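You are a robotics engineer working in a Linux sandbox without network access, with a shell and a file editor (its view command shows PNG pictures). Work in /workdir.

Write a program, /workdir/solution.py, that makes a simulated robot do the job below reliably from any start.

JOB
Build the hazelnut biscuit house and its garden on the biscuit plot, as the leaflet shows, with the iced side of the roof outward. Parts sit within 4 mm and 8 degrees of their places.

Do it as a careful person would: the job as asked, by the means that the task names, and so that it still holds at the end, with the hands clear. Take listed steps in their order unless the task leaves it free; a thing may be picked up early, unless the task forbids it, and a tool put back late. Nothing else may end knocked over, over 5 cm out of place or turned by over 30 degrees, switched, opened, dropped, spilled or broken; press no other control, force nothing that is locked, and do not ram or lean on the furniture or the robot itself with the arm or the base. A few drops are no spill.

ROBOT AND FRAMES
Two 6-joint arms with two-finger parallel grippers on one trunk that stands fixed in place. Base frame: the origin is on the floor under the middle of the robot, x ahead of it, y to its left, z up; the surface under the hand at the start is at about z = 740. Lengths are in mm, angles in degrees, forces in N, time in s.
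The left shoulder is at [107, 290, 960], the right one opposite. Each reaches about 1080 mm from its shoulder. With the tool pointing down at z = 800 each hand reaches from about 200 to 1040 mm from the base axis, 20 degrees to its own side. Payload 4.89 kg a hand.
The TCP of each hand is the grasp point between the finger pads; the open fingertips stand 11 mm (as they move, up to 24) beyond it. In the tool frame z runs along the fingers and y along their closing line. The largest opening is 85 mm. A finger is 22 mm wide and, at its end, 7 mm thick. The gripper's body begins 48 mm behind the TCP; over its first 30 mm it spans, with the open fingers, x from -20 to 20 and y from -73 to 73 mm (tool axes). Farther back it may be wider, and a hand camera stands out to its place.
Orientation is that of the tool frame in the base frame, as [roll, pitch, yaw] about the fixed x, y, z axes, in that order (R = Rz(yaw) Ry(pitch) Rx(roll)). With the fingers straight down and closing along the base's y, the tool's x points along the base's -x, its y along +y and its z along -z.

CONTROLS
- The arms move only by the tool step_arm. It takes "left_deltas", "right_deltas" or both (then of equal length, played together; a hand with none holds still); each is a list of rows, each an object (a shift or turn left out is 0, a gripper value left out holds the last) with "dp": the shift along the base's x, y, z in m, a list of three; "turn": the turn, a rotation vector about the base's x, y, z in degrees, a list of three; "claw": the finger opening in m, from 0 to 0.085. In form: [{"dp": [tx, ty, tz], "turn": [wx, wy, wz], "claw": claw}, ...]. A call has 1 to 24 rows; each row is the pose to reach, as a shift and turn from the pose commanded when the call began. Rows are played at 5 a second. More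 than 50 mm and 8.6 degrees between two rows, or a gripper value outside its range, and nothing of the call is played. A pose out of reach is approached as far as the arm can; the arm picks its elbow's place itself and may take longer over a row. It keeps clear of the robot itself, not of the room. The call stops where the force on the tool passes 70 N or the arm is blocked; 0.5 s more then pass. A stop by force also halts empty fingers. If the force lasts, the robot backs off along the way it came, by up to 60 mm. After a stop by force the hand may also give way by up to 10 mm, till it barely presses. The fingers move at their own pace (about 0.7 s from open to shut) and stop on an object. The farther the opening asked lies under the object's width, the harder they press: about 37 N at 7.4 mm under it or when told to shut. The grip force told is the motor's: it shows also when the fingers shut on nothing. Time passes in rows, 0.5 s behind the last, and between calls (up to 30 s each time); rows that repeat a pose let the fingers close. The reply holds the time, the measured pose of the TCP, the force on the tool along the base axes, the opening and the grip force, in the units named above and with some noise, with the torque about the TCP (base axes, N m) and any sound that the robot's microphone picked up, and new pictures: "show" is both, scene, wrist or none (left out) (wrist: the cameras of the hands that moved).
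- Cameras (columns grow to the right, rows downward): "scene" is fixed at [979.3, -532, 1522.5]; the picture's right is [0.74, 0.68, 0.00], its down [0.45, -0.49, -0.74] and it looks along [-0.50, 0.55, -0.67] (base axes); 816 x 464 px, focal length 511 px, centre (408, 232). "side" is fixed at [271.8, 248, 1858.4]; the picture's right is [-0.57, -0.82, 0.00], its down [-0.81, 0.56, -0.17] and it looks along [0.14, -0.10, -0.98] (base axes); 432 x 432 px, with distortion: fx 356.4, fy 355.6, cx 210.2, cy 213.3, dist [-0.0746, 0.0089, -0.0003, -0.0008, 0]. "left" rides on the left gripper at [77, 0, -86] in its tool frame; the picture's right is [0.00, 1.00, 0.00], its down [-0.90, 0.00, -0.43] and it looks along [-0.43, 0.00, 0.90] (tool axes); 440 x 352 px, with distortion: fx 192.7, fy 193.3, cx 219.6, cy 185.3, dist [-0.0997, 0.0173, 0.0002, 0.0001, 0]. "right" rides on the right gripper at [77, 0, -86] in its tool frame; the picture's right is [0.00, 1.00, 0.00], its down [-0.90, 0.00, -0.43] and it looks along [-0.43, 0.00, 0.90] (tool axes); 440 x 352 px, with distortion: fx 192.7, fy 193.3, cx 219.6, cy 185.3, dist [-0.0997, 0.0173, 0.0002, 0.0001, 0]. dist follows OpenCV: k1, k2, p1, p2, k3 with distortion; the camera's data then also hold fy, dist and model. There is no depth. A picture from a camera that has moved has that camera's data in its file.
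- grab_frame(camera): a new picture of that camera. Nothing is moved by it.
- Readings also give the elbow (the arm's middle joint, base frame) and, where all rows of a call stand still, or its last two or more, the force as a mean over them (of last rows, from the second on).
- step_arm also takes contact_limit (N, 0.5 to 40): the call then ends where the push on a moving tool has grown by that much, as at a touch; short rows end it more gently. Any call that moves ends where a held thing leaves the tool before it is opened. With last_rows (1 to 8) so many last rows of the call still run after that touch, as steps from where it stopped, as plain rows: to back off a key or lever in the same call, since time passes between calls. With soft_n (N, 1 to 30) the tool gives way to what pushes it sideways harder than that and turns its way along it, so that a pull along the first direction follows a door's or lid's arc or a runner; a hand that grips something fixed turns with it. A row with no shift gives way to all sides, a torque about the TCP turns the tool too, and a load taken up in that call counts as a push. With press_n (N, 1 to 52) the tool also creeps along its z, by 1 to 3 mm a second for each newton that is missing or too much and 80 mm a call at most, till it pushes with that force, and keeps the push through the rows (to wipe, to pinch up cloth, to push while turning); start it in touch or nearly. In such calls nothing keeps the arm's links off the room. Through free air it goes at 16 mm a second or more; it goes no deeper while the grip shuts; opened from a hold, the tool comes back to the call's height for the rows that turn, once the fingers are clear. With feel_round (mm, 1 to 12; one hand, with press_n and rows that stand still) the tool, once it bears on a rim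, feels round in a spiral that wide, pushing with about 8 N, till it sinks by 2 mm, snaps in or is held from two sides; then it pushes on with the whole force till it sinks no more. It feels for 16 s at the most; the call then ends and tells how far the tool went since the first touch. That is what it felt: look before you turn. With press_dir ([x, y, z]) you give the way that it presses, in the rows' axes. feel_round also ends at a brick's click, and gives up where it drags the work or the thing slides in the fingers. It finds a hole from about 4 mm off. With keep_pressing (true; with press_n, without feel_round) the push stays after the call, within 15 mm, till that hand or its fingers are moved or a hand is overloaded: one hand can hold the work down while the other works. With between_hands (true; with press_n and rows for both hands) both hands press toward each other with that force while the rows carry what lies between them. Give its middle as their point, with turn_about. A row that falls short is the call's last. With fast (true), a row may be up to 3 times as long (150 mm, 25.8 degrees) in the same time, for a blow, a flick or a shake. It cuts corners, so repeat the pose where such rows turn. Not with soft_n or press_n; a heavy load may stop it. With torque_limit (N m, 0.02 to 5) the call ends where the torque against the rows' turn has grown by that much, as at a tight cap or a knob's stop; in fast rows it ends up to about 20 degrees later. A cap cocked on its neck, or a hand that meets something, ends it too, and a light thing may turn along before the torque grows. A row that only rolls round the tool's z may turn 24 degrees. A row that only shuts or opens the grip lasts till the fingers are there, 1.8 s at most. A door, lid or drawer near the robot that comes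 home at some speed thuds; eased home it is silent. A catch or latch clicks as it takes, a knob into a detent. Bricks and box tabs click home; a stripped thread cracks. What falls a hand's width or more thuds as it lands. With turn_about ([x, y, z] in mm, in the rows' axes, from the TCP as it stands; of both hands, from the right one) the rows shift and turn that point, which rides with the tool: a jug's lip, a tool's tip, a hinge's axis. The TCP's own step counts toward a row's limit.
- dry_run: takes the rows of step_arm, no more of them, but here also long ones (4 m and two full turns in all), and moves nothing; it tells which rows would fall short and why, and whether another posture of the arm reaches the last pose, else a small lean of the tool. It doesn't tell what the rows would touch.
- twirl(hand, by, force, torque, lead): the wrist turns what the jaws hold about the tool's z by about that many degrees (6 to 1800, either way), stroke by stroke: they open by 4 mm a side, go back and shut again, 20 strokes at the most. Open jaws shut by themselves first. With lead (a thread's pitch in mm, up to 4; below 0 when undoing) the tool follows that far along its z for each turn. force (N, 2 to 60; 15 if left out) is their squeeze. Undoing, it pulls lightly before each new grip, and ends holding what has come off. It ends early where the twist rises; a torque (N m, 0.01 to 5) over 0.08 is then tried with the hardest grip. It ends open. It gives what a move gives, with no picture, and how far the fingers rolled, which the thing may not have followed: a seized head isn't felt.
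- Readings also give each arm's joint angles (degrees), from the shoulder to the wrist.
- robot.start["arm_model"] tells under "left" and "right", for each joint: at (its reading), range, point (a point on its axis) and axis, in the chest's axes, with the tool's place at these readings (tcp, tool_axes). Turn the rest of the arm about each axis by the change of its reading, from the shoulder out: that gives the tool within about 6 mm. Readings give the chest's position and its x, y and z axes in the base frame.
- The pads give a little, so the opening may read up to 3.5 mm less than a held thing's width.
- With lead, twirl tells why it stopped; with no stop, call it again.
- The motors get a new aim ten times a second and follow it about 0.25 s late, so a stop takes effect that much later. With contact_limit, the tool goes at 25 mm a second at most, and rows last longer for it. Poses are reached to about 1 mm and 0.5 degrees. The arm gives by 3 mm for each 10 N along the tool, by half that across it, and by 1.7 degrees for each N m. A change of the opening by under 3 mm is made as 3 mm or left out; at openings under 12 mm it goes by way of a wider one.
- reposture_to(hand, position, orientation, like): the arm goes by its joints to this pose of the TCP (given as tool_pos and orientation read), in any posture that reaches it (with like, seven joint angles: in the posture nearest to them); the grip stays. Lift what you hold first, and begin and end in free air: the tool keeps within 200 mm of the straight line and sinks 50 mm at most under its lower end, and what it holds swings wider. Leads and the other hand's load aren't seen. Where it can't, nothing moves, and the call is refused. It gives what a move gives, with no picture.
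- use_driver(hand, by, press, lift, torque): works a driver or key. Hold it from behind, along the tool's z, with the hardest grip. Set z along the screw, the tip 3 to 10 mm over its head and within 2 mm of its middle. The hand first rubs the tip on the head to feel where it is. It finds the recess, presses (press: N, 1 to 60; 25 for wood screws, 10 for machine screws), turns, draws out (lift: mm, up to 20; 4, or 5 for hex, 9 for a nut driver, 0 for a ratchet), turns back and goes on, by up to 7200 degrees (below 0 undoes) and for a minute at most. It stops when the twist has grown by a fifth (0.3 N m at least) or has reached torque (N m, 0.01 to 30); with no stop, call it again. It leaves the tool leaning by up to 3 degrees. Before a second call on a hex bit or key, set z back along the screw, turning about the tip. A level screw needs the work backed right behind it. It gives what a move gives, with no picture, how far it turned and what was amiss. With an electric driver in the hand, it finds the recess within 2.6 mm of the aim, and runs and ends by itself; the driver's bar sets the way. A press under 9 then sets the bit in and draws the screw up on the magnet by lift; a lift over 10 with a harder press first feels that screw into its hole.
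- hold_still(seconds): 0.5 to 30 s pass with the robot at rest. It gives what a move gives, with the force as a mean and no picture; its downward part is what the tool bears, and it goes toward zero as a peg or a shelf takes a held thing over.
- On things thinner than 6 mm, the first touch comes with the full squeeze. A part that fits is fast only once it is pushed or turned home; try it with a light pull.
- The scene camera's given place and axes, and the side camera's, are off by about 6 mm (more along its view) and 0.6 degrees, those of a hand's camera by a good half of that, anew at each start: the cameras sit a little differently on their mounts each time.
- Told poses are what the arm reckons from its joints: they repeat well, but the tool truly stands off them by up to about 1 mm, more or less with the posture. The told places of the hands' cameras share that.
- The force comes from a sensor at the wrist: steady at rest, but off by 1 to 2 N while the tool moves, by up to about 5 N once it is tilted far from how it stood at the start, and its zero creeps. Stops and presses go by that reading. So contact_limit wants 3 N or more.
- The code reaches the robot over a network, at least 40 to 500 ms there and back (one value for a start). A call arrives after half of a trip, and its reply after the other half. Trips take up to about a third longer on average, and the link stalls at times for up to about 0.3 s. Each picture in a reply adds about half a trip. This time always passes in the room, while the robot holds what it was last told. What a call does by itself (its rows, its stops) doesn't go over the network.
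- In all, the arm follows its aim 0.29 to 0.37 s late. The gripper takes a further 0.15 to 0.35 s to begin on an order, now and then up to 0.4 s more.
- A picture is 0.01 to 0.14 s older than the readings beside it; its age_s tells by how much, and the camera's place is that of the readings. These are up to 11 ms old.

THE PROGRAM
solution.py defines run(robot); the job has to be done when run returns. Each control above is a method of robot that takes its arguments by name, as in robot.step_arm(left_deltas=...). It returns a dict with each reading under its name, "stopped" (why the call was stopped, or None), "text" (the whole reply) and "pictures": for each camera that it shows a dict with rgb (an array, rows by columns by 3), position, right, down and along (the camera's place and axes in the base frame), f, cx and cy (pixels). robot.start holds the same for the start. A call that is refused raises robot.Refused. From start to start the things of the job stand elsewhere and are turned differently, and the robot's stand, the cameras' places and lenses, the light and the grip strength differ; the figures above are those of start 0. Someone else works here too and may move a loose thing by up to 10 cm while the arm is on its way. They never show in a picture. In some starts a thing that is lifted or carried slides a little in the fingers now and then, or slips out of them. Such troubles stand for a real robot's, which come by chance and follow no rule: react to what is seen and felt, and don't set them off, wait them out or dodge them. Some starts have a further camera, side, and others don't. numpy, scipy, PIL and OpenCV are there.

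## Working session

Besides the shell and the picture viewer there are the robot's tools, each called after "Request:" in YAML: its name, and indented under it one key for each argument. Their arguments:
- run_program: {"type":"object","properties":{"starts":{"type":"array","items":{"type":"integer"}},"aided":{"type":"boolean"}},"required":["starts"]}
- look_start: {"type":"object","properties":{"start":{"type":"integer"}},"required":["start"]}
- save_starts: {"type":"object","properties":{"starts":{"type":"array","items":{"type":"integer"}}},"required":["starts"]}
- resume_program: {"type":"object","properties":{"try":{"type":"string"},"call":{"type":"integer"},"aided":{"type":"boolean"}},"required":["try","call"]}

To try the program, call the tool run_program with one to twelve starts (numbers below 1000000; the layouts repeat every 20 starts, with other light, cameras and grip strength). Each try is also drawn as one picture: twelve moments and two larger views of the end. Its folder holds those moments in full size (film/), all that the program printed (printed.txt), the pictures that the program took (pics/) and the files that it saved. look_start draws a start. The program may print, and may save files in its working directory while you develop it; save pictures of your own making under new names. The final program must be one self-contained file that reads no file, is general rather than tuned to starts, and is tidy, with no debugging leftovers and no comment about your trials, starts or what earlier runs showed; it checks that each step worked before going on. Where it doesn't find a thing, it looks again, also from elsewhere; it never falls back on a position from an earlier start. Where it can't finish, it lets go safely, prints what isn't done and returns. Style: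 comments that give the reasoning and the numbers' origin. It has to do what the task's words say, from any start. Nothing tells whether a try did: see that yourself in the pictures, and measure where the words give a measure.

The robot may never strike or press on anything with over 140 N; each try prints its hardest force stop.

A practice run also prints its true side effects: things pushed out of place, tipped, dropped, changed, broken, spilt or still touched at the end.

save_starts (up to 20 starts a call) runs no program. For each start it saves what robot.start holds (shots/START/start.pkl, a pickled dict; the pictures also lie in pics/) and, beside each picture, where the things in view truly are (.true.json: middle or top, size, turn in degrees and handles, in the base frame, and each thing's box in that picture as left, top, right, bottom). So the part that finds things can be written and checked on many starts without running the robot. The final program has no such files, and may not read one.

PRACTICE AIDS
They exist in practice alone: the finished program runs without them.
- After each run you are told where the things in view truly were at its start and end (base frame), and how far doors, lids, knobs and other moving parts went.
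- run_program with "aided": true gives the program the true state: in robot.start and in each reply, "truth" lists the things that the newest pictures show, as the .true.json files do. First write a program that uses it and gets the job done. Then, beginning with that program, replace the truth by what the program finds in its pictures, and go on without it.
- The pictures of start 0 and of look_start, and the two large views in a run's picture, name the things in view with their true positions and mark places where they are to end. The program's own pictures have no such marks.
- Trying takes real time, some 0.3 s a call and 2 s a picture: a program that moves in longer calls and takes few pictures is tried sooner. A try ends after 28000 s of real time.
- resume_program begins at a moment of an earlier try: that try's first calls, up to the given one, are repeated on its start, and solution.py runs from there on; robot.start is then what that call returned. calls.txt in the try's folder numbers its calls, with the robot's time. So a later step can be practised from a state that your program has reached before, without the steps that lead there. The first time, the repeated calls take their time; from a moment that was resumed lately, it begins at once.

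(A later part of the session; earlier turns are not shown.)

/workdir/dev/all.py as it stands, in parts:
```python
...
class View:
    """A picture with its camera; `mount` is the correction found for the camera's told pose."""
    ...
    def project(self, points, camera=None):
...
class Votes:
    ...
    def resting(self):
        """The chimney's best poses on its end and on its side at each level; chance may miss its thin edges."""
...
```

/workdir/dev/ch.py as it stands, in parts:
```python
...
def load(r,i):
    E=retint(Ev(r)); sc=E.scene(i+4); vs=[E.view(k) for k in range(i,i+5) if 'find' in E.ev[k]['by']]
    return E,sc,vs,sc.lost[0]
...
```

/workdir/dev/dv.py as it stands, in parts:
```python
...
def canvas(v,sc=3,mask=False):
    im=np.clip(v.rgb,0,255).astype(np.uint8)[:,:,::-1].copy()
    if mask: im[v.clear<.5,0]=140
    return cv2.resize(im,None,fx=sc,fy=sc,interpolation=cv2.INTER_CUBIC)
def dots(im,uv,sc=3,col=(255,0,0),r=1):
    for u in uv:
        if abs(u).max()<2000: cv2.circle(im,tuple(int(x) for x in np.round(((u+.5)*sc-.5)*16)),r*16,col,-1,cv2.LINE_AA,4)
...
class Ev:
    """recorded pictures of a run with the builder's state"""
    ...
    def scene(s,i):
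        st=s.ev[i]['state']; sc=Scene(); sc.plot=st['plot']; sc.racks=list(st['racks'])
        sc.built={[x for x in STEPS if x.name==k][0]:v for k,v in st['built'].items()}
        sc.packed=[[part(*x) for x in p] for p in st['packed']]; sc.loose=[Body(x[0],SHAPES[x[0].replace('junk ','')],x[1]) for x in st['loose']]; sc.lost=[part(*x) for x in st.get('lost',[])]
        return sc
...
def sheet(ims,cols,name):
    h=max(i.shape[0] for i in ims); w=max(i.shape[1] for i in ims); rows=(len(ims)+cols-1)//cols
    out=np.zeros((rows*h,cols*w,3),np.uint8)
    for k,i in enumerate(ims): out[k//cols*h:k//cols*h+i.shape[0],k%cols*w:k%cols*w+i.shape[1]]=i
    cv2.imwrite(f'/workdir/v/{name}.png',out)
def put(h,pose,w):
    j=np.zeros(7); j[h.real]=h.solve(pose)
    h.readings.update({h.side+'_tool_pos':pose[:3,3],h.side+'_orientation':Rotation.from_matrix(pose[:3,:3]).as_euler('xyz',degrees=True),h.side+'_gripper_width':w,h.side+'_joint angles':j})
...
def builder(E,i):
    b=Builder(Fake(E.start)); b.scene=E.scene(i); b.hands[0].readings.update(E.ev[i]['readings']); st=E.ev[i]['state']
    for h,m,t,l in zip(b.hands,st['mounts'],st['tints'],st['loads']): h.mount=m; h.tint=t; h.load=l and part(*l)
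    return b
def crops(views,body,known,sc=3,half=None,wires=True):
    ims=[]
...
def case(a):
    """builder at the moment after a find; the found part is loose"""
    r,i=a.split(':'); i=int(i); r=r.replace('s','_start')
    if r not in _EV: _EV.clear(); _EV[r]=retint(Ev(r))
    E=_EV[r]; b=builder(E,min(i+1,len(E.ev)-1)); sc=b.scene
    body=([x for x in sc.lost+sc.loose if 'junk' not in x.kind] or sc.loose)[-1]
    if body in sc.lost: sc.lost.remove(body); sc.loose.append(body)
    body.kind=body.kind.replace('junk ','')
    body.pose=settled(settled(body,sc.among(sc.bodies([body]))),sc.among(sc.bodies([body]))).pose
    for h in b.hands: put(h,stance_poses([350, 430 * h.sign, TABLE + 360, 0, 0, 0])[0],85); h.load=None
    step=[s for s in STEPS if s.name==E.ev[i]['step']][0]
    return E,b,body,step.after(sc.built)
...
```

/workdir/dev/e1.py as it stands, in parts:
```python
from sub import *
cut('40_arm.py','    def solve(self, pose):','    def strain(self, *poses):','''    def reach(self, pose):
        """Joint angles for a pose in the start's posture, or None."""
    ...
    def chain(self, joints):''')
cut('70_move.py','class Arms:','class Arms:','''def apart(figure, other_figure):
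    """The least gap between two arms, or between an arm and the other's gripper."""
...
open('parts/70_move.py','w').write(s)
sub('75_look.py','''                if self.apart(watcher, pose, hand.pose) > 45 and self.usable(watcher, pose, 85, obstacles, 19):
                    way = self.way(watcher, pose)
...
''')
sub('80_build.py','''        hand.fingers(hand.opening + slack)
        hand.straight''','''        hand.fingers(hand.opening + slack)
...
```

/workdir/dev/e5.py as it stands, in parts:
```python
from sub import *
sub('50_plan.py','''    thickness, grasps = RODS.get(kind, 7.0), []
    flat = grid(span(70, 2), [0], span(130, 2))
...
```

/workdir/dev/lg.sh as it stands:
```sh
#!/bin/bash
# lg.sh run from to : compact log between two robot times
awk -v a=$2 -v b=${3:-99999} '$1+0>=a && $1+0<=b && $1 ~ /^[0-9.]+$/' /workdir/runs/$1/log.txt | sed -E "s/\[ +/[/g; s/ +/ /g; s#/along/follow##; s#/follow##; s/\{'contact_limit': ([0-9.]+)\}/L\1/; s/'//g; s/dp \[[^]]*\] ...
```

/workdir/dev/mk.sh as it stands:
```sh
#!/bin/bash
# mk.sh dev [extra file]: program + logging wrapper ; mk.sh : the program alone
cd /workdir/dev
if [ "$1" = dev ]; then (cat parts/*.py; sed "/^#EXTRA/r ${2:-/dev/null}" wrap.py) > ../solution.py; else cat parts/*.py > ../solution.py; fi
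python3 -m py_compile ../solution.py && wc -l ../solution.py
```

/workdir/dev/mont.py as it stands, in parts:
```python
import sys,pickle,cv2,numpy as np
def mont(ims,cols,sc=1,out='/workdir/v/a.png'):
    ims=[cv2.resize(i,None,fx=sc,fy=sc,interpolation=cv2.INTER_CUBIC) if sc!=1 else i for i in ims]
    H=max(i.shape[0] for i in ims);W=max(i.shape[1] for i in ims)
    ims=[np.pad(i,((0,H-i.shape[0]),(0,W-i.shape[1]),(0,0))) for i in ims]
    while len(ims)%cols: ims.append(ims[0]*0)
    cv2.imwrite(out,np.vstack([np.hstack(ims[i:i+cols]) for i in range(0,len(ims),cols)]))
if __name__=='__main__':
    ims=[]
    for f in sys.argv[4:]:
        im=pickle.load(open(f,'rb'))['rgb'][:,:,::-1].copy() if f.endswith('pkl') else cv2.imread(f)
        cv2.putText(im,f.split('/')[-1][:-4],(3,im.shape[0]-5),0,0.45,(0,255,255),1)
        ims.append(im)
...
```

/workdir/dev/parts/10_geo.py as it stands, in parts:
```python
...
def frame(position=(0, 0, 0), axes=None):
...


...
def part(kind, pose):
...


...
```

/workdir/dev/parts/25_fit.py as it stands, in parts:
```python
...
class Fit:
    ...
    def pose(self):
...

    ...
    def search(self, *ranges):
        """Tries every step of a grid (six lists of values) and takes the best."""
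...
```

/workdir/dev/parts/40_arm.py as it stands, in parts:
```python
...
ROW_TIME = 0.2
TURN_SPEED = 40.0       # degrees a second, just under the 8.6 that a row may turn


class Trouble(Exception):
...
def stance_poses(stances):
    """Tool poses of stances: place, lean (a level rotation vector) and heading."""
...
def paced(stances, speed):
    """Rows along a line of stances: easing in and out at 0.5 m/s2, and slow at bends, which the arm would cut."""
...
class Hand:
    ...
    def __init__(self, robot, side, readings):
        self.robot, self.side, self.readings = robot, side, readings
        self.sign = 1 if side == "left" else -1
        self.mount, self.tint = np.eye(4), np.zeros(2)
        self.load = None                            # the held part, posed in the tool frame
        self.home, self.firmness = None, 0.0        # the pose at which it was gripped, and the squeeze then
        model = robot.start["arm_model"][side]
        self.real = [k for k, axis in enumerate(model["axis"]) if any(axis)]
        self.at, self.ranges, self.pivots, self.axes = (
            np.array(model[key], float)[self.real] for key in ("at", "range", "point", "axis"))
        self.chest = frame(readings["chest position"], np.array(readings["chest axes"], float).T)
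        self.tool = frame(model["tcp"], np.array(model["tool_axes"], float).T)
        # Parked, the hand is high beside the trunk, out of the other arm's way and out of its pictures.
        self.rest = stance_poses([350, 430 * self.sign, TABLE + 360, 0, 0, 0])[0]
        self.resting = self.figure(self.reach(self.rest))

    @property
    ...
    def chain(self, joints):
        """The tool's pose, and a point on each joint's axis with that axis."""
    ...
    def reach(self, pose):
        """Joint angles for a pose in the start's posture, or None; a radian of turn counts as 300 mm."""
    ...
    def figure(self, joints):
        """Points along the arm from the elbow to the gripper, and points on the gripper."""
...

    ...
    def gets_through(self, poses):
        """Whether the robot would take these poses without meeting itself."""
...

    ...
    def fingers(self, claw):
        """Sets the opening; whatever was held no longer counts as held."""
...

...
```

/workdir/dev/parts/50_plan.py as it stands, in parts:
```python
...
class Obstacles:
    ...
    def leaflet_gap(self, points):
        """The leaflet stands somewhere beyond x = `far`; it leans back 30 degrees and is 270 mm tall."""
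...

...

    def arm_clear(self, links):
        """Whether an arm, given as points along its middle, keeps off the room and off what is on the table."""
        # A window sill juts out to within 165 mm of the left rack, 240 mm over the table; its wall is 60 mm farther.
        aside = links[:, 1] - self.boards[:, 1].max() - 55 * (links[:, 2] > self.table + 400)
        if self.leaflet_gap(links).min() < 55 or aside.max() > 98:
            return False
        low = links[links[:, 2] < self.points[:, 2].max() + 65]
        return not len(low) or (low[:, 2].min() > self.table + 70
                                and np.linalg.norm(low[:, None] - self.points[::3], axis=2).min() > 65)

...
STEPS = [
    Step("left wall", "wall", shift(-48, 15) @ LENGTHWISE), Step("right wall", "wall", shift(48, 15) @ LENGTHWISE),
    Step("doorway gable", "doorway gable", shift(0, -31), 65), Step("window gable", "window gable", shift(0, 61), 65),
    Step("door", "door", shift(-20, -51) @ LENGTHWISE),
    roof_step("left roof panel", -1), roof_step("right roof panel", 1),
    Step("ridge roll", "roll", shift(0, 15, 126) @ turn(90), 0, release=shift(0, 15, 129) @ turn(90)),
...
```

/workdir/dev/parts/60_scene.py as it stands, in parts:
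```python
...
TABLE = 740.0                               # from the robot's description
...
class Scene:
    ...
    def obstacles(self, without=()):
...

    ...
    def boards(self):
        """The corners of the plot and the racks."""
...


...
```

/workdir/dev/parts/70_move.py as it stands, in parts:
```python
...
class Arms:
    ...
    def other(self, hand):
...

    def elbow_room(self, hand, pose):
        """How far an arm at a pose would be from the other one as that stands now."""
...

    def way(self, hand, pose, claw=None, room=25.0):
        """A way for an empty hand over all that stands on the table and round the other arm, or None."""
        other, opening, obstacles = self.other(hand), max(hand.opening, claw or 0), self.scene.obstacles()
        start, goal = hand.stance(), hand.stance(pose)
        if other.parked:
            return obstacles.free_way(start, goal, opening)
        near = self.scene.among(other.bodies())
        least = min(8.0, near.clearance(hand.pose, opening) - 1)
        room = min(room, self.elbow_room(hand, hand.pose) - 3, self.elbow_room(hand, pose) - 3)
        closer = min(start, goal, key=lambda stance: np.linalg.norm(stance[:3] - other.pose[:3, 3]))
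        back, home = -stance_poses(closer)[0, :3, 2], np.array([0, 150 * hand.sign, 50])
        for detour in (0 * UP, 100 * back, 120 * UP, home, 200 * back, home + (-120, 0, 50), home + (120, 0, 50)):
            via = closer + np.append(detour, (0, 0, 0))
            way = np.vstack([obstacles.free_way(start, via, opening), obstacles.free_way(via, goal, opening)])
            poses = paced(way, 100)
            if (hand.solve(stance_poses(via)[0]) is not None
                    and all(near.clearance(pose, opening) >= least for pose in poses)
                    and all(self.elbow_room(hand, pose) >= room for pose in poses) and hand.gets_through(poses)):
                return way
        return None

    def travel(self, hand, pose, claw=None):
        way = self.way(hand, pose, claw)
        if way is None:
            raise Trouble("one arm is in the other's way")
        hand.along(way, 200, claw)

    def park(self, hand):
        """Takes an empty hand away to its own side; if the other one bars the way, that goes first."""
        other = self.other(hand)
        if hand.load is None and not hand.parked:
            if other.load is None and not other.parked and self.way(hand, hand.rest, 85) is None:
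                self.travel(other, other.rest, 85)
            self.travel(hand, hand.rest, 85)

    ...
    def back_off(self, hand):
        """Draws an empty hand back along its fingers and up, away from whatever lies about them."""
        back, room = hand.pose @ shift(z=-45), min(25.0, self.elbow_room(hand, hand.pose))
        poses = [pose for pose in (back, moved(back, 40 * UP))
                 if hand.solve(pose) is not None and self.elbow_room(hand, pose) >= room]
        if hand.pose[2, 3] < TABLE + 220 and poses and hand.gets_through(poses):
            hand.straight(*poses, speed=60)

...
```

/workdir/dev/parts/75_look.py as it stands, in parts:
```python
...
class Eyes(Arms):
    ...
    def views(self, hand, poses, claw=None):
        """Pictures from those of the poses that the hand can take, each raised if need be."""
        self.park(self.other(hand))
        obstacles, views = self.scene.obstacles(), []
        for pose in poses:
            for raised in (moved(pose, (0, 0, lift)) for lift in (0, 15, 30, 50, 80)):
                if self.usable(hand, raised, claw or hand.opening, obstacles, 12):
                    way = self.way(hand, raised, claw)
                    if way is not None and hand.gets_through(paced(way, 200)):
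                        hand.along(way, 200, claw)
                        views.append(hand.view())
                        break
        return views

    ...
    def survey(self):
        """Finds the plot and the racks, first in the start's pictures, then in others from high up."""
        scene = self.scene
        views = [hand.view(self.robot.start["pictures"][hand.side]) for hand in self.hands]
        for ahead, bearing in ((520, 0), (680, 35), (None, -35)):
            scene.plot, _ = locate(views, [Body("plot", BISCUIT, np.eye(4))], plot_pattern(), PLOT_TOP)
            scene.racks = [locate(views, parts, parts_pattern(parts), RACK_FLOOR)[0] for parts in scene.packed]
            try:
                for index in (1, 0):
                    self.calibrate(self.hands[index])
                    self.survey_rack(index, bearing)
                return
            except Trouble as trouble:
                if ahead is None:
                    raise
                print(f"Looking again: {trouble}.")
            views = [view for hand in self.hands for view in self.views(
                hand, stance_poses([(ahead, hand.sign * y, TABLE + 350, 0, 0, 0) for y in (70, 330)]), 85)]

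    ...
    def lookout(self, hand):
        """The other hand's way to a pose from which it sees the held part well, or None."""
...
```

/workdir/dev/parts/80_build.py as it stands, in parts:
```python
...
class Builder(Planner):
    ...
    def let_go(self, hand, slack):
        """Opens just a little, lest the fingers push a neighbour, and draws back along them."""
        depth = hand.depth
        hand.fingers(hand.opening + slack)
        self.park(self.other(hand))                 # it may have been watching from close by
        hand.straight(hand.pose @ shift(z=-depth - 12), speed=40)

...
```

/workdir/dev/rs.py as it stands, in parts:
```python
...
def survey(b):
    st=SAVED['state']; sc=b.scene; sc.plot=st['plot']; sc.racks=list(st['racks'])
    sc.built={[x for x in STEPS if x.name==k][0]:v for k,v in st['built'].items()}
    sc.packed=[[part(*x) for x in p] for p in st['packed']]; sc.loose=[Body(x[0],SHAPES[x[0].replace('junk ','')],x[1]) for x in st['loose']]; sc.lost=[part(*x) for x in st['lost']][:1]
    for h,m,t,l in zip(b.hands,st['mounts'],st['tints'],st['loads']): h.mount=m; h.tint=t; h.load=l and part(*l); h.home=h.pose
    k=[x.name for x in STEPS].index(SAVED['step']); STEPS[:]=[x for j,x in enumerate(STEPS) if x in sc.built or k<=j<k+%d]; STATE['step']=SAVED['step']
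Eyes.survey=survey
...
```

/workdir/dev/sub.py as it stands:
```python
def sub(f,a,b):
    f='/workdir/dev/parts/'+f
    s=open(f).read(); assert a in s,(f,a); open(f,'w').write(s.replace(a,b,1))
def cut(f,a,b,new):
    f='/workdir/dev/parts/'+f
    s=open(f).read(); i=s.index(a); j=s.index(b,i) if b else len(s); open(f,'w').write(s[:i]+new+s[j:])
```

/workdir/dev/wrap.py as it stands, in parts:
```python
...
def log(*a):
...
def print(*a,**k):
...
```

```bash
cd /workdir/dev; cat > c1.py <<'E'
from dv import *
E=Ev('040_start215'); b=builder(E,20); h=b.hands[1]; r=b.hands[0]
print('left',h.joints,'right',r.joints,'ranges',h.ranges.tolist()); print('elbow',h.readings['left_elbow'],'room',b.elbow_room(h,h.pose))
for p,o in (((480.8,143.1,839.1),(-157.8,-50.7,-107.5)),((487.3,129.5,825.2),(-162.3,-55,-101.6)),((468,137,873.3),(-162.4,-55,-101.5)),((466,148.3,881.4),(-162.3,-55.1,-101.5)),((459,185.4,945.8),(-162.3,-55,-101.5))):
    P=frame(p,Rotation.from_euler('xyz',o,degrees=True).as_matrix()); j=h.reach(P); L_,G=h.figure(j)
    print(j.round(),'low',L_[np.argmin(L_[:,2])].round(),'gap',np.linalg.norm(L_[:,None]-b.scene.obstacles().points,axis=2).min().round(),'pivots',h.chain(j)[1][1:].round().tolist())
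E
python c1.py; W=120 ./lg.sh 040_start215 127 152 | grep "#" | cut -c1-100 | awk 'NR%2==1' | head -12; ls ../runs/040_start215/film
```

```text
left [ -5.4  32.  139.1 178.4  32.2  88.3] right [ 30.   29.9 104.3 133.9  90.1  32.3] ranges [[-170.0, 170.0], [-95.0, 112.0], [2.0, 164.0], [-66.0, 273.0], [-170.0, 170.0], [-175.0, 175.0]]
elbow [284.9, 434.0, 1319.9] room 95.81694915656959
[ -8.  23. 141. 168.  36.  78.] low [460. 256. 922.] gap 134.0 pivots [[78.0, 283.0, 960.0], [224.0, 435.0, 1352.0], [330.0, 449.0, 974.0], [347.0, 323.0, 974.0], [460.0, 256.0, 922.0]]
[ -6.  29. 140. 174.  33.  84.] low [467. 247. 903.] gap 115.0 pivots [[75.0, 283.0, 960.0], [263.0, 436.0, 1333.0], [340.0, 444.0, 949.0], [354.0, 318.0, 949.0], [467.0, 247.0, 903.0]]
[ -8.  16. 143. 162.  33.  81.] low [448. 254. 951.] gap 158.0 pivots [[79.0, 283.0, 960.0], [180.0, 430.0, 1368.0], [317.0, 449.0, 1001.0], [335.0, 323.0, 1001.0], [448.0, 254.0, 951.0]]
[-10.  13. 143. 157.  33.  78.] low [446. 266. 959.] gap 162.0 pivots [[83.0, 284.0, 960.0], [158.0, 430.0, 1373.0], [311.0, 456.0, 1013.0], [333.0, 331.0, 1013.0], [446.0, 266.0, 959.0]]
[-16.  -3. 141. 128.  34.  67.] low [ 439.  303. 1023.] gap 220.0 pivots [[98.0, 287.0, 960.0], [41.0, 407.0, 1384.0], [294.0, 480.0, 1094.0], [329.0, 358.0, 1094.0], [439.0, 303.0, 1023.0]]
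 127.9 #85 l straight 9 -> [487.3 129.5 825.2] [-162.3 -55. -101.6] F [0.3 1.9 -3.3] w 85.1 0.0 stop
 131.2 #89 l straight 9 -> [481.8 133.3 838.1] [-162.3 -55. -101.6] F [-0.1 2. -3.1] w 85.1 0.1 stop
 133.7 #92 l straight 9 -> [480.8 133.5 839.6] [-162.3 -55. -101.5] F [-0.2 1.7 -3.5] w 85.1 0.2 sto
 137.1 #96 l straight 9 -> [475.9 137.6 854.1] [-162.3 -55.1 -101.5] F [0. 1.8 -3.2] w 85.1 0.1 stop
 139.6 #99 l straight 9 -> [474.8 127.1 856.9] [-162.3 -55. -101.6] F [-0.9 2.3 -3.5] w 85.1 0.0 sto
 143.3 #102 l straight 1 -> [472.9 135.1 861.1] [-162.3 -55. -101.5] F [0.1 1.9 -3.3] w 85.1 0.0 
 145.6 #106 l straight 9 -> [469.6 129.2 868.5] [-162.4 -55. -101.5] F [-0.4 2. -3.1] w 85.1 0.1 sto
 149.3 #109 l straight 1 -> [468. 137. 873.3] [-162.4 -55. -101.5] F [-1. 2.6 -2.9] w 85.1 0.1 
 151.7 #113 l straight 9 -> [459. 185.4 945.8] [-162.3 -55. -101.5] F [-0.1 2.7 -3.4] w 85.1 0.0 
00_0s.png
01_42s.png
02_83s.png
03_128s.png
04_181s.png
05_251s.png
06_394s.png
07_542s.png
08_706s.png
09_829s.png
10_968s.png
11_1094s.png
```

```bash
cd /workdir/dev; python - <<'E'
from dv import *
im=cv2.imread('/workdir/runs/040_start215/film/03_128s.png'); print(im.shape); cv2.imwrite('/workdir/v/a.png',im if im.shape[1]<1000 else cv2.resize(im,None,fx=900/im.shape[1],fy=900/im.shape[1],interpolation=cv2.INTER_AREA))
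E=Ev('040_start215'); sc=E.scene(20); print(sc.boards()[:,1].max(), sc.boards()[:,0].max())
E
cat ../runs/040_start215/printed.txt | tail -5
```

```text
(400, 640, 3)
343.27717927594983 691.084923266371
The house and its garden are built.
```

View /workdir/v/a.png

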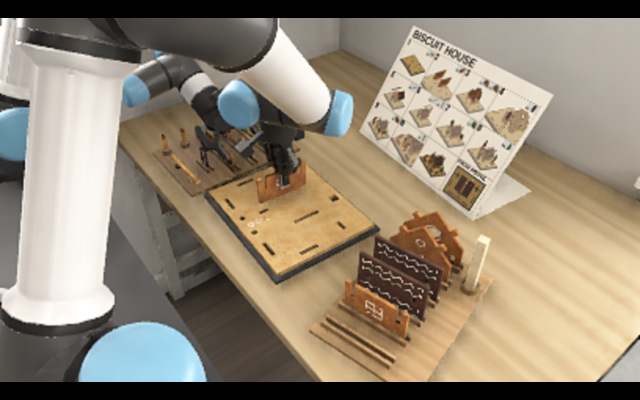

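```bash
cd /workdir/dev; cat > c2.py <<'E'
from dv import *
st=pickle.load(open('/workdir/shots/15/start.pkl','rb')); print(list(st['pictures']))
ims=[]
for cam in ('scene','left'):
    v=View(st['pictures'][cam]); im=canvas(v,1)
    for y,col in ((449,(0,0,255)),(509,(255,0,0)),(569,(0,160,0))):
        dots(im,v.project(np.array([(330,y,z) for z in range(740,1010,20)],float)),1,col,2)
    ims.append(im)
sheet(ims,2,'a')
E
python c2.py
```

```text
['scene', 'right', 'left', 'side']
```

View /workdir/v/a.png

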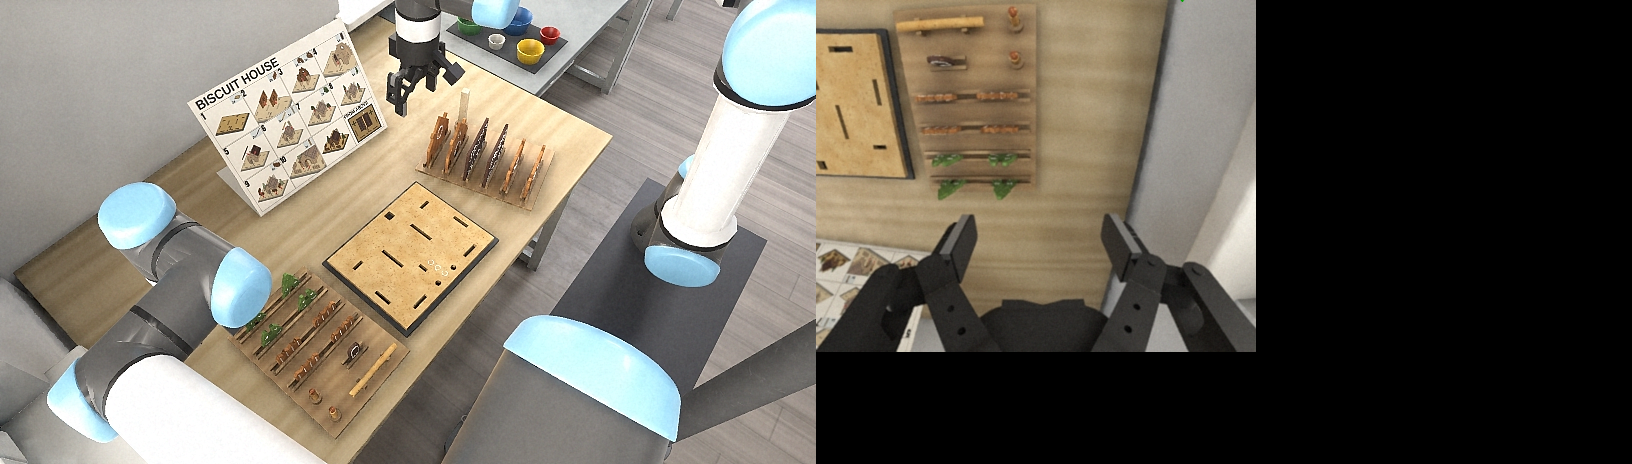

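```bash
cd /workdir/dev; cat > c3.py <<'E'
import re,sys,collections
from dv import *
res=collections.defaultdict(list)
for d in sorted(glob.glob('/workdir/runs/0[234][0-9]_*')):
    r=d.split('/')[-1]
    if r[:3] not in sys.argv[1:]: continue
    E=Ev(r); b=builder(E,20); h=b.hands[1]; ymax=b.scene.boards()[:,1].max(); prev=None
    for l in open(d+'/log.txt'):
        m=re.search(r'#(\d+) l (\S+) \d+ .*-> \[(.*?)\] \[(.*?)\]',l)
        if not m: continue
        P=frame(np.array(m.group(3).split(),float),Rotation.from_euler('xyz',np.array(m.group(4).split(),float),degrees=True).as_matrix()); j=h.reach(P)
        if j is None: continue
        L_=h.figure(j)[0]; a=L_[:,1]-ymax; z=L_[:,2]-TABLE
        sill=np.hypot(np.maximum(165-a,0),np.maximum(abs(z-215)-25,0)).min(); wall=(225-a).min()
        res[m.group(2).split('/')[0]].append((round(sill),round(wall),r[:3]+'s'+r[9:],m.group(1)))
for k,v in res.items(): print(k,len(v),'sill',[(x[0],x[2]) for x in sorted(v)[:4]],'wall',[(x[1],x[2]) for x in sorted(v,key=lambda x:x[1])[:3]])
E
python c3.py 024 028 029 035 040 | tr -d "'"; grep -l "blocked" ../runs/0*/log.txt | tr '\n' ' '
```

```text
views 1816 sill [(86, 040s212), (97, 035s39), (97, 035s19), (122, 028s120)] wall [(74, 024s106), (83, 024s106), (93, 035s39)]
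travel 543 sill [(59, 040s215), (66, 040s215), (102, 028s125), (103, 040s205)] wall [(76, 040s215), (76, 040s215), (76, 040s215)]
seize 131 sill [(91, 028s125), (95, 028s124), (102, 028s122), (103, 028s125)] wall [(133, 028s122), (133, 028s125), (134, 028s125)]
grip 1123 sill [(90, 040s205), (90, 040s205), (90, 040s205), (90, 040s212)] wall [(133, 028s122), (133, 028s125), (133, 028s125)]
straight 802 sill [(59, 040s215), (59, 040s215), (59, 040s215), (61, 040s215)] wall [(88, 040s215), (112, 040s215), (113, 040s215)]
bring 440 sill [(208, 035s39), (208, 035s39), (210, 035s19), (211, 035s19)] wall [(218, 040s215), (220, 024s107), (220, 040s212)]
insert 492 sill [(253, 040s212), (276, 040s215), (285, 024s103), (287, 028s125)] wall [(231, 040s215), (235, 040s212), (235, 040s215)]
let_go 344 sill [(197, 035s39), (198, 035s19), (253, 040s212), (276, 040s215)] wall [(226, 035s39), (227, 035s19), (231, 040s215)]
watch 38 sill [(69, 040s215), (76, 028s125), (92, 035s39), (96, 028s116)] wall [(129, 040s215), (132, 028s116), (136, 028s125)]
free_hands 16 sill [(130, 040s212), (162, 024s106), (218, 035s19), (222, 035s39)] wall [(156, 040s212), (197, 024s106), (223, 035s19)]
close_on 219 sill [(90, 040s205), (90, 040s212), (98, 040s212), (102, 040s212)] wall [(133, 040s212), (133, 040s212), (134, 040s205)]
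put_down 2 sill [(197, 035s39), (197, 035s19)] wall [(226, 035s39), (227, 035s19)]
hand_over 1 sill [(237, 040s212)] wall [(221, 040s212)]
../runs/022_start11/log.txt ../runs/022_start12/log.txt ../runs/022_start13/log.txt ../runs/022_start2/log.txt ../runs/040_start215/log.txt 
```

```bash
cd /workdir/dev; python - <<'E'
from sub import *
sub('50_plan.py','''    def arm_clear(self, links):
        """Whether an arm, given as points along its middle, keeps off the room and off what is on the table."""
        # A window sill juts out to within 165 mm of the left rack, 240 mm over the table; its wall is 60 mm farther.
        aside = links[:, 1] - self.boards[:, 1].max() - 55 * (links[:, 2] > self.table + 400)
        if self.leaflet_gap(links).min() < 55 or aside.max() > 98:
            return False
''','''    def wall_gap(self, points):
        """The least distance to the wall, 225 mm beyond the left rack, and to its window sill.

        The sill juts out by 60 mm, from 190 to 240 mm over the table.
        """
        to_wall, height = self.boards[:, 1].max() + 225 - points[:, 1], points[:, 2] - self.table
        to_sill = np.hypot(np.maximum(to_wall - 60, 0), np.maximum(abs(height - 215) - 25, 0))
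        return min(to_wall.min(), to_sill.min())

    def arm_clear(self, links):
        """Whether an arm, given as points along its middle, keeps off the room and off what is on the table.

        Its joints stand out 60 mm from those points, and swing out some more on the way to a pose.
        """
        if self.leaflet_gap(links).min() < 55 or self.wall_gap(links) < 85:
            return False
''')
sub('70_move.py','''    def travel(self, hand, pose, claw=None):
''','''    def passable(self, hand, poses):
        """Whether the arm keeps off the wall, by 12 mm at its joints, and off the robot through all these poses."""
        obstacles = self.scene.obstacles()
        now, *gaps = (-np.inf if joints is None else obstacles.wall_gap(hand.figure(joints)[0])
                      for joints in (hand.joints, *map(hand.reach, poses)))
        return min(gaps) > min(72, now - 3) and hand.gets_through(poses)

    def travel(self, hand, pose, claw=None):
''')
sub('70_move.py','''                    and all(self.elbow_room(hand, pose) >= room for pose in poses) and hand.gets_through(poses)):
''','''                    and all(self.elbow_room(hand, pose) >= room for pose in poses) and self.passable(hand, poses)):
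''')
sub('70_move.py','''poses and hand.gets_through(poses):
            hand.straight''','''poses and self.passable(hand, poses):
            hand.straight''')
sub('75_look.py','''hand.gets_through(paced(way, 200))''','''self.passable(hand, paced(way, 200))''')
E
cat > c4.py <<'E'
import sys
from dv import *
for d in sorted(glob.glob('/workdir/runs/0[234][0-9]_*'))[int(sys.argv[1])::2]:
    r=d.split('/')[-1]
    if r[:3] not in ('024','028','029','035','040'): continue
    E=Ev(r); b=builder(E,20); h=b.hands[1]; ob=b.scene.obstacles()
    out='%s start %.0f rest %.0f |'%(r[9:],ob.wall_gap(h.figure(h.at)[0]),ob.wall_gap(h.resting[0])); last=None
    for i,e in enumerate(E.ev):
        if 'watch' not in e['by'] or e['step']==last or e['cam']!='left': continue
        last=e['step']; b=builder(E,i); hand=b.hands[0]; w=b.hands[1]; old=w.pose; put(w,w.rest,85)
        way=b.lookout(hand)
        if way is None: out+=' NONE:'+last; continue
        P=stance_poses(way[-1])[0]; put(w,P,85); back=b.way(w,w.rest,85)
        g=lambda way:min(ob.wall_gap(w.figure(w.reach(p))[0]) for p in paced(way,100))
        out+=' [%s moved %.0f in %.0f out %s]'%(last[:9],np.linalg.norm((P-old)[:3,3]),g(way),back is not None and round(g(back)))
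    print(out)
E
python c4.py 0 & python c4.py 1; wait
```

```text
103 start 78 rest 79 |
107 start 142 rest 78 |
116 start 134 rest 179 | [left wall moved 1 in 96 out 106]
118 start 185 rest 178 | [left wall moved 1 in 178 out 178] [left roof moved 38 in 131 out 157]
120 start 150 rest 137 |
124 start 75 rest 86 | [left roof moved 0 in 88 out 86]
118 start 184 rest 178 | [left wall moved 1 in 177 out 177] [left roof moved 38 in 130 out 157]
106 start 85 rest 196 |
146 start 144 rest 196 | [right roo moved 70 in 198 out 196]
39 start 86 rest 128 | [left wall moved 0 in 83 out 83] [right wal moved 1 in 128 out 128] [right roo moved 100 in 130 out 128]
201 start 212 rest 227 |
208 start 203 rest 199 |
211 start 164 rest 130 | [left wall moved 1 in 122 out 122]
213 start 156 rest 80 |
215 start 154 rest 77 | [left wall moved 119 in 72 out 72] [right wal moved 1 in 77 out 77]
106 start 85 rest 196 | [left wall moved 38 in 136 out 171] [window ga moved 0 in 142 out 149] [left roof moved 1 in 203 out 196]
110 start 181 rest 128 | [right wal moved 1 in 129 out 128]
117 start 149 rest 228 | [left wall moved 1 in 105 out 105] [right wal moved 1 in 179 out 179]
119 start 114 rest 129 |
122 start 113 rest 78 | [left fron moved 60 in 86 out 78]
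125 start 63 rest 77 | [left wall moved 122 in 74 out 74] [right wal moved 0 in 77 out 77]
138 start 166 rest 179 |
126 start 167 rest 198 | [left wall moved 1 in 181 out 181]
19 start 126 rest 128 | [left wall moved 85 in 89 out 89]
59 start 121 rest 128 | [right wal moved 1 in 127 out 127]
205 start 153 rest 78 |
209 start 92 rest 78 | [left wall moved 1 in 77 out 77] [right wal moved 0 in 78 out 78]
212 start 154 rest 78 | [left wall moved 0 in 82 out 78] [right wal moved 0 in 83 out 78] [right roo moved 1 in 84 out 78] [left side moved 0 in 79 out 78]
214 start 123 rest 223 | [left wall moved 1 in 137 out 138] [right wal moved 33 in 187 out 187] [right roo moved 1 in 223 out 223]
219 start 126 rest 128 | [right wal moved 1 in 127 out 127] [right roo moved 99 in 137 out 128]
```

```bash
cd /workdir/dev; python - <<'E'
from sub import *
sub('40_arm.py','''        # Parked, the hand is high beside the trunk, out of the other arm's way and out of its pictures.
        self.rest = stance_poses([350, 430 * self.sign, TABLE + 360, 0, 0, 0])[0]
        self.resting = self.figure(self.reach(self.rest))
''','''        self.rest = self.resting = None
        self.rest_at(PARKING)

    def rest_at(self, aside):
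        """Sets where the hand parks: high beside the trunk, out of the other arm's way and out of its pictures."""
        self.rest = stance_poses([350, aside * self.sign, TABLE + 360, 0, 0, 0])[0]
        self.resting = self.figure(self.reach(self.rest))
''')
sub('40_arm.py','''TURN_SPEED = 40.0       # degrees a second, just under the 8.6 that a row may turn
''','''TURN_SPEED = 40.0       # degrees a second, just under the 8.6 that a row may turn
PARKING = 430.0         # how far to its own side a hand parks where there is room
''')
sub('75_look.py','''            try:
                for index in (1, 0):
''','''            # The left arm's wrist then stays 100 mm off the wall.
            self.hands[1].rest_at(np.clip(scene.boards()[:, 1].max() + 65, PARKING - 40, PARKING))
            try:
                for index in (1, 0):
''')
sub('70_move.py','by 12 mm at its joints','by 10 mm at its joints')
sub('70_move.py','min(72, now - 3)','min(70, now - 3)')
E
python - <<'E'
s=open('dv.py').read()
s=s.replace("""    for h,m,t,l in zip(b.hands,st['mounts'],st['tints'],st['loads']): h.mount=m; h.tint=t; h.load=l and part(*l)
    return b""","""    for h,m,t,l in zip(b.hands,st['mounts'],st['tints'],st['loads']): h.mount=m; h.tint=t; h.load=l and part(*l)
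    b.hands[1].rest_at(np.clip(b.scene.boards()[:,1].max()+65,390,430))
    return b""").replace("put(h,stance_poses([350, 430 * h.sign, TABLE + 360, 0, 0, 0])[0],85)","put(h,h.rest,85)")
open('dv.py','w').write(s)
s=open('rs.py').read()
s=s.replace("""    k=[x.name for x in STEPS]""","""    b.hands[1].rest_at(np.clip(sc.boards()[:,1].max()+65,390,430))
    k=[x.name for x in STEPS]""")
open('rs.py','w').write(s)
E
(python c4.py 0 & python c4.py 1; wait) | grep -v "rest 1[2-9]\|rest 2"; cat t8.py
```

```text
103 start 78 rest 88 |
107 start 142 rest 88 |
124 start 75 rest 92 | [left roof moved 0 in 94 out 92]
213 start 156 rest 89 |
215 start 154 rest 87 | [left wall moved 108 in 79 out 79] [right wal moved 1 in 88 out 87]
122 start 113 rest 88 | [left fron moved 60 in 96 out 88]
125 start 63 rest 88 | [left wall moved 118 in 79 out 79] [right wal moved 0 in 89 out 88]
205 start 153 rest 88 |
209 start 92 rest 88 | [left wall moved 1 in 88 out 88] [right wal moved 0 in 89 out 88]
212 start 154 rest 88 | [left wall moved 0 in 92 out 88] [right wal moved 0 in 93 out 88] [right roo moved 1 in 94 out 88] [left side moved 0 in 89 out 88]
from dv import *
for s in [int(a) for a in sys.argv[1:]]:
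    st=pickle.load(open(f'/workdir/shots/{s}/start.pkl','rb'))
    b=Builder(Fake(st)); P,A,B=truthframes(truthof(s)); sc=b.scene; sc.plot=P; sc.racks=[A,B]
    out=[]
    for step in STEPS:
        t=time.time(); plan=step.after(sc.built)
        pl=b.placings(plan); ch=b.direct([x for x in sc.spares() if x.kind==step.kind],pl)
        if ch is None: out.append(f'<<{step.name} NO HOLD {len(pl)}>>'); sc.built[step]=step.place; continue
        body,pick,pl=ch; hand=pick.hand; t1=time.time()-t
        sc.take(body); o=sc.plot[:3,:3]@step.way_out; ob=sc.obstacles()
        nv=[sum(any(b.usable(hand,moved(T@shift(-35,y,-60),(0,0,l)),21,ob,12) for l in (0,15,30,50,80)) for y in (45,-45)) for T in (pick.tool,pl.tool)]
        try:
            hand.load=part(step.kind,inverse(pl.grasp.pose)); put(hand,pick.tool,pl.grasp.width); put(hand,moved(pick.tool,(0,0,hand.depth+13)),pl.grasp.width)
            way=ob.low_way(hand,moved(pl.tool,o*(plan.entry+max(hand.depth+5,16)))); rows=paced(way,120)
            js=[hand.solve(p) for p in rows]; bad=sum(j is None for j in js)
            out.append('%s%.0f/%d%s'%(hand.side[0],pl.grasp.merit,len(rows),' WARN %s %d %s'%(step.name,bad,nv) if bad or min(nv)<2 else ''))
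        except Trouble as e: out.append(f'<<{step.name} {e}>>')
        hand.load=None; sc.built[step]=step.place
    print(s,' '.join(out),'t %.1f'%t1,flush=True)
```

```bash
cd /workdir/dev; F=1 W=175 ./lg.sh 040_start214 352 440 | grep -v "fit \[.*\(search\|genexpr\|match\)" | grep -v "views" | cut -c1-175 | head -36
```

```text
 353.4 #228 r grip/fingers 2 -> [532.4 -209.4 852.4] [179.9 0.2 90.6] F [0.3 -0.1 0.5] w 14.1 0.0 
 354.9 #229 r grip/fingers 2 -> [532.4 -209.4 852.4] [179.9 0.2 90.6] F [0. 0.1 0.5] w 6.7 2.8 
 356.3 #230 r grip/fingers 2 -> [532.4 -209.3 852.4] [179.9 0.2 90.6] F [0.1 -0.1 0.4] w 14.1 0.0 
 357.6 #231 r grip/fingers 2 -> [532.4 -209.4 852.4] [179.9 0.2 90.6] F [0.1 -0.2 0.4] w 6.7 3.2 
 359.1 #232 r straight 4 -> [532.2 -209.5 882.4] [179.9 0.2 90.6] F [0. 0.2 -0.8] w 6.7 2.6 
 360.6 #233 r bring 18 -> [560.3 47.5 917.3] [-144.5 0.2 176.5] F [0.5 1. -0.1] w 6.7 2.6 
 365.2 #234 picture 53 right run/work/build/view
 365.2 fit [work, build, sight_plot] plot 1 step [0.09 0.74 0.19 -0. -0.01 -0.01] sup 1.00 seen 110
 365.2 #235 r insert/feel 14 L3 -> [563. 64.5 898.8] [-144.2 0.1 177.1] F [0.2 -1. 3.4] w 7.6 17.6 TOUCH 14
 368.9 #236 r straight 3 -> [563.2 58.1 905.8] [-144.6 0. 177.1] F [0.4 1. 0. ] w 6.7 4.3 
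 370.2 #240 l watch 22 -> [479.8 17.1 962.4] [-146.1 50.3 -118.6] F [0.6 1.9 -0.5] w 85.3 0.0 
 379.9 #241 picture 54 left build/insert/watch/view
 379.9 fit [build, insert, watch] plot 1 step [0. 0. 0. 0. 0. 0.] [0.16 -0.1 0.43 -0.03 0.04 -0.05] sup 1.00 seen 67
 379.9 fit [build, insert, watch] roof 1 step [-1.34 0.16 -0.84 -0.18 0.48 0.02] sup 0.87 seen 112
 379.9 #242 r insert/feel 10 L3 -> [560.9 67.6 896.4] [-143.9 0.6 177.1] F [0.3 1.3 1.8] w 6.7 4.7 
 383.2 #243 r let_go/fingers 2 -> [560.8 67.7 896.3] [-144. 0.6 177.1] F [0. 1.2 1. ] w 10.7 0.1 
 384.5 #248 r travel 24 -> [350. -429.6 1100.1] [179.8 0.2 180. ] F [-0.1 0.9 0.3] w 85.3 0.1 
 392.1 #249 l travel 16 -> [349.6 429.7 1100. ] [-179.7 0. -180. ] F [0.8 0.3 0.3] w 85.3 0.1 
 396.1 #250 r straight 5 -> [349.9 -429.8 1129. ] [179.9 0.1 180. ] F [-0.1 0.5 0.3] w 85.3 0.1 
 403.9 fit [work, build, review] wall 1 step [0. 0. 0. 0. 0. 0.] sup 0.00 seen 0
 403.9 fit [work, build, review] wall 1 step [0. 0. 0. 0. 0. 0.] sup 0.00 seen 0
 403.9 fit [work, build, review] doorway gable 1 step [-0.97 0.23 0.72 0.85 -0.72 -0.95] sup 0.47 seen 51
 403.9 fit [work, build, review] window gable 1 step [-0.89 0.17 -0.26 0.26 0.05 -0.87] sup 0.54 seen 28
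 403.9 fit [work, build, review] door 1 step [-0.44 -0.57 0.26 0.1 -0.24 0.09] sup 1.00 seen 10
 403.9 fit [work, build, review] roof 1 step [-0.71 0.88 -1.77 -0.57 0.01 -0.06] sup 0.85 seen 289
 403.9 icing 0.06598557692307691
 403.9 fit [work, build, review] roof 1 step [0.34 12. -0.45 -0.84 0.42 0.04] sup 0.08 seen 199
 403.9 NOTE The right roof panel is not seen at its place.
 403.9 #257 r travel 19 -> [350.8 -429.9 1099.8] [179.6 0.1 179.6] F [0.1 0.6 0.2] w 85.3 0.1 
 422.9 fit [work, find, sight_plot] plot 1 step [1.07 -0.28 0. -0.03 -0.01 -0.1 ] sup 0.94 seen 871
```

```bash
cd /workdir/dev; W=150 ./lg.sh 040_start214 423 530 | grep -v "views\|grip/" | cut -c1-150 | head -24
```

```text
 447.5 icing 0.20490470755075924
 447.5 NOTE found roof [560. 31. 852.] up [-0. 0.51 -0.86] err None pictures to 66
 447.5 ===== right roof panel
 475.1 #294 l travel 6 -> [562.4 71.1 921.4] [-149.8 -0.5 176.4] F [-0.1 0.5 0.2] w 20.8 0.0 
 477.2 #295 l close_on/feel 9 L4 -> [562.3 59.1 900.5] [-149.3 0. 176.3] F [-0.1 0.6 -0.2] w 20.8 0.0 
 492.7 #305 l straight 4 -> [554.4 39.2 921.8] [-149.3 -0.1 176.4] F [0.2 0.2 -1.5] w 6.7 21.9 
 494.5 #306 l bring 3 -> [561.4 47.3 917.2] [-144.8 0.2 176.3] F [-1. -0.2 -1.8] w 6.7 22.1 
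 496.0 #307 picture 69 left run/work/build/view
 496.0 #308 l insert/feel 14 L3 -> [563.4 65.3 898.2] [-144.4 0.2 176.9] F [-0.4 0.2 -1.1] w 6.7 21.5 TOUCH 14
 499.9 #309 l let_go/fingers 2 -> [563.4 65.2 898.3] [-144.4 0.2 176.9] F [-0.5 -0.1 -0.4] w 11.1 0.3 
 501.4 #310 l straight 5 -> [563.4 80.9 920.7] [-144.4 0.2 176.9] F [-0.5 -0.4 -0.2] w 11.1 0.0 
 506.8 icing 0.08486692922783148
 506.8 icing 0.10381550350156965
 506.8 ===== ridge roll
 514.3 #323 l travel 6 -> [421.9 348.3 802.2] [-180. -0.2 90.5] F [0.1 -1. 0.9] w 26.0 0.0 
 516.5 #324 l close_on/feel 6 L4 -> [422. 347.1 785.3] [-180. -0.2 90.5] F [0.8 0.5 0.2] w 26.0 0.1 
 519.9 #326 l straight 4 -> [421.6 347. 814.6] [-180. -0.2 90.5] F [-0.2 0.1 -1.2] w 11.5 1.0 
 521.4 #327 l bring 18 -> [564.3 74.9 926.5] [-179.9 -0.4 176.4] F [0.1 0.4 -0.3] w 11.5 0.9 
 525.9 #328 picture 74 left run/work/build/view
 525.9 #329 l insert/feel 11 L3 -> [563.8 74.8 908.2] [-179.8 0.2 176.4] F [-0.5 -0.3 0. ] w 11.5 0.7 
 529.0 #330 l let_go/fingers 2 -> [563.8 74.8 908.3] [-179.8 0.2 176.4] F [-0.9 -0.2 -0.4] w 18.5 0.2 
```

```bash
cd /workdir/dev; python - <<'E'
from sub import *
sub('80_build.py','''        depth = hand.depth
        hand.fingers(hand.opening + slack)
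        self.park(self.other(hand))                 # it may have been watching from close by
''','''        depth, other = hand.depth, self.other(hand)
        hand.fingers(hand.opening + slack)
        if not other.parked and self.way(other, other.rest, 85) is not None:
            self.park(other)                        # it has been watching from close by
''')
sub('70_move.py','''                self.travel(other, other.rest, 85)
''','''                self.travel(other, other.rest)      # without opening, as its fingers may be among parts
''')
sub('75_look.py',"# The left arm's wrist then stays 100 mm off the wall.","# The parked left arm then keeps its distance from the wall.")
E
sed -i 's/sc.plot=P; sc.racks=\[A,B\]/sc.plot=P; sc.racks=[A,B]; b.hands[1].rest_at(np.clip(sc.boards()[:,1].max()+65,390,430))/' t8.py
(python t8.py 0 1 2 3 4 5 6 7 8 9 & python t8.py 10 11 12 13 14 15 16 17 18 19; wait) > /tmp/t8.txt; grep -c . /tmp/t8.txt; grep "WARN\|<<" /tmp/t8.txt | cut -c1-260; ./mk.sh dev
```

```text
20
2 r0/17 r-1/21 r0/14 r0/16 r-4/27 r0/19 r0/27 l0/18 r0/28 l-1/33 l-1/10 l0/37 l0/13 l0/29 WARN left side fence 0 [2, 1] l0/13 r-1/23 l-1/16 l-2/24 l-2/24 t 3.4
12 r0/19 r-1/16 r0/18 r0/17 l-4/19 r0/17 r0/29 l0/18 r0/24 l-1/24 WARN left fir foot 0 [2, 1] l-1/20 l-3/21 WARN left fir crown 0 [2, 1] l0/23 l0/16 l0/16 l-1/13 l-1/13 l-2/15 l-2/15 t 3.7
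13 r0/19 r-1/12 r0/14 r0/14 l-4/22 r0/21 r0/17 l0/18 r0/23 l-1/19 l-1/24 WARN right fir foot 0 [2, 1] l0/16 l-3/22 l0/13 l0/29 l-1/17 l-1/24 l-2/20 l-2/23 t 4.4
5 r0/20 r-1/16 r0/16 r0/15 l-4/22 r0/31 r0/18 l0/18 r0/23 l-1/18 r-3/23 l0/17 l-3/23 WARN right fir crown 0 [2, 1] l0/14 l0/26 l-1/8 l-1/21 l-2/19 l-2/20 t 2.4
17 r0/16 r-1/12 r0/17 r0/15 l-4/22 r0/21 r0/17 WARN right roof panel 0 [2, 1] l0/17 r0/24 l-1/16 l-1/23 l0/14 l0/23 l0/14 l0/27 l-1/16 l-1/24 l-2/20 l-2/21 t 4.1
2625 ../solution.py
```

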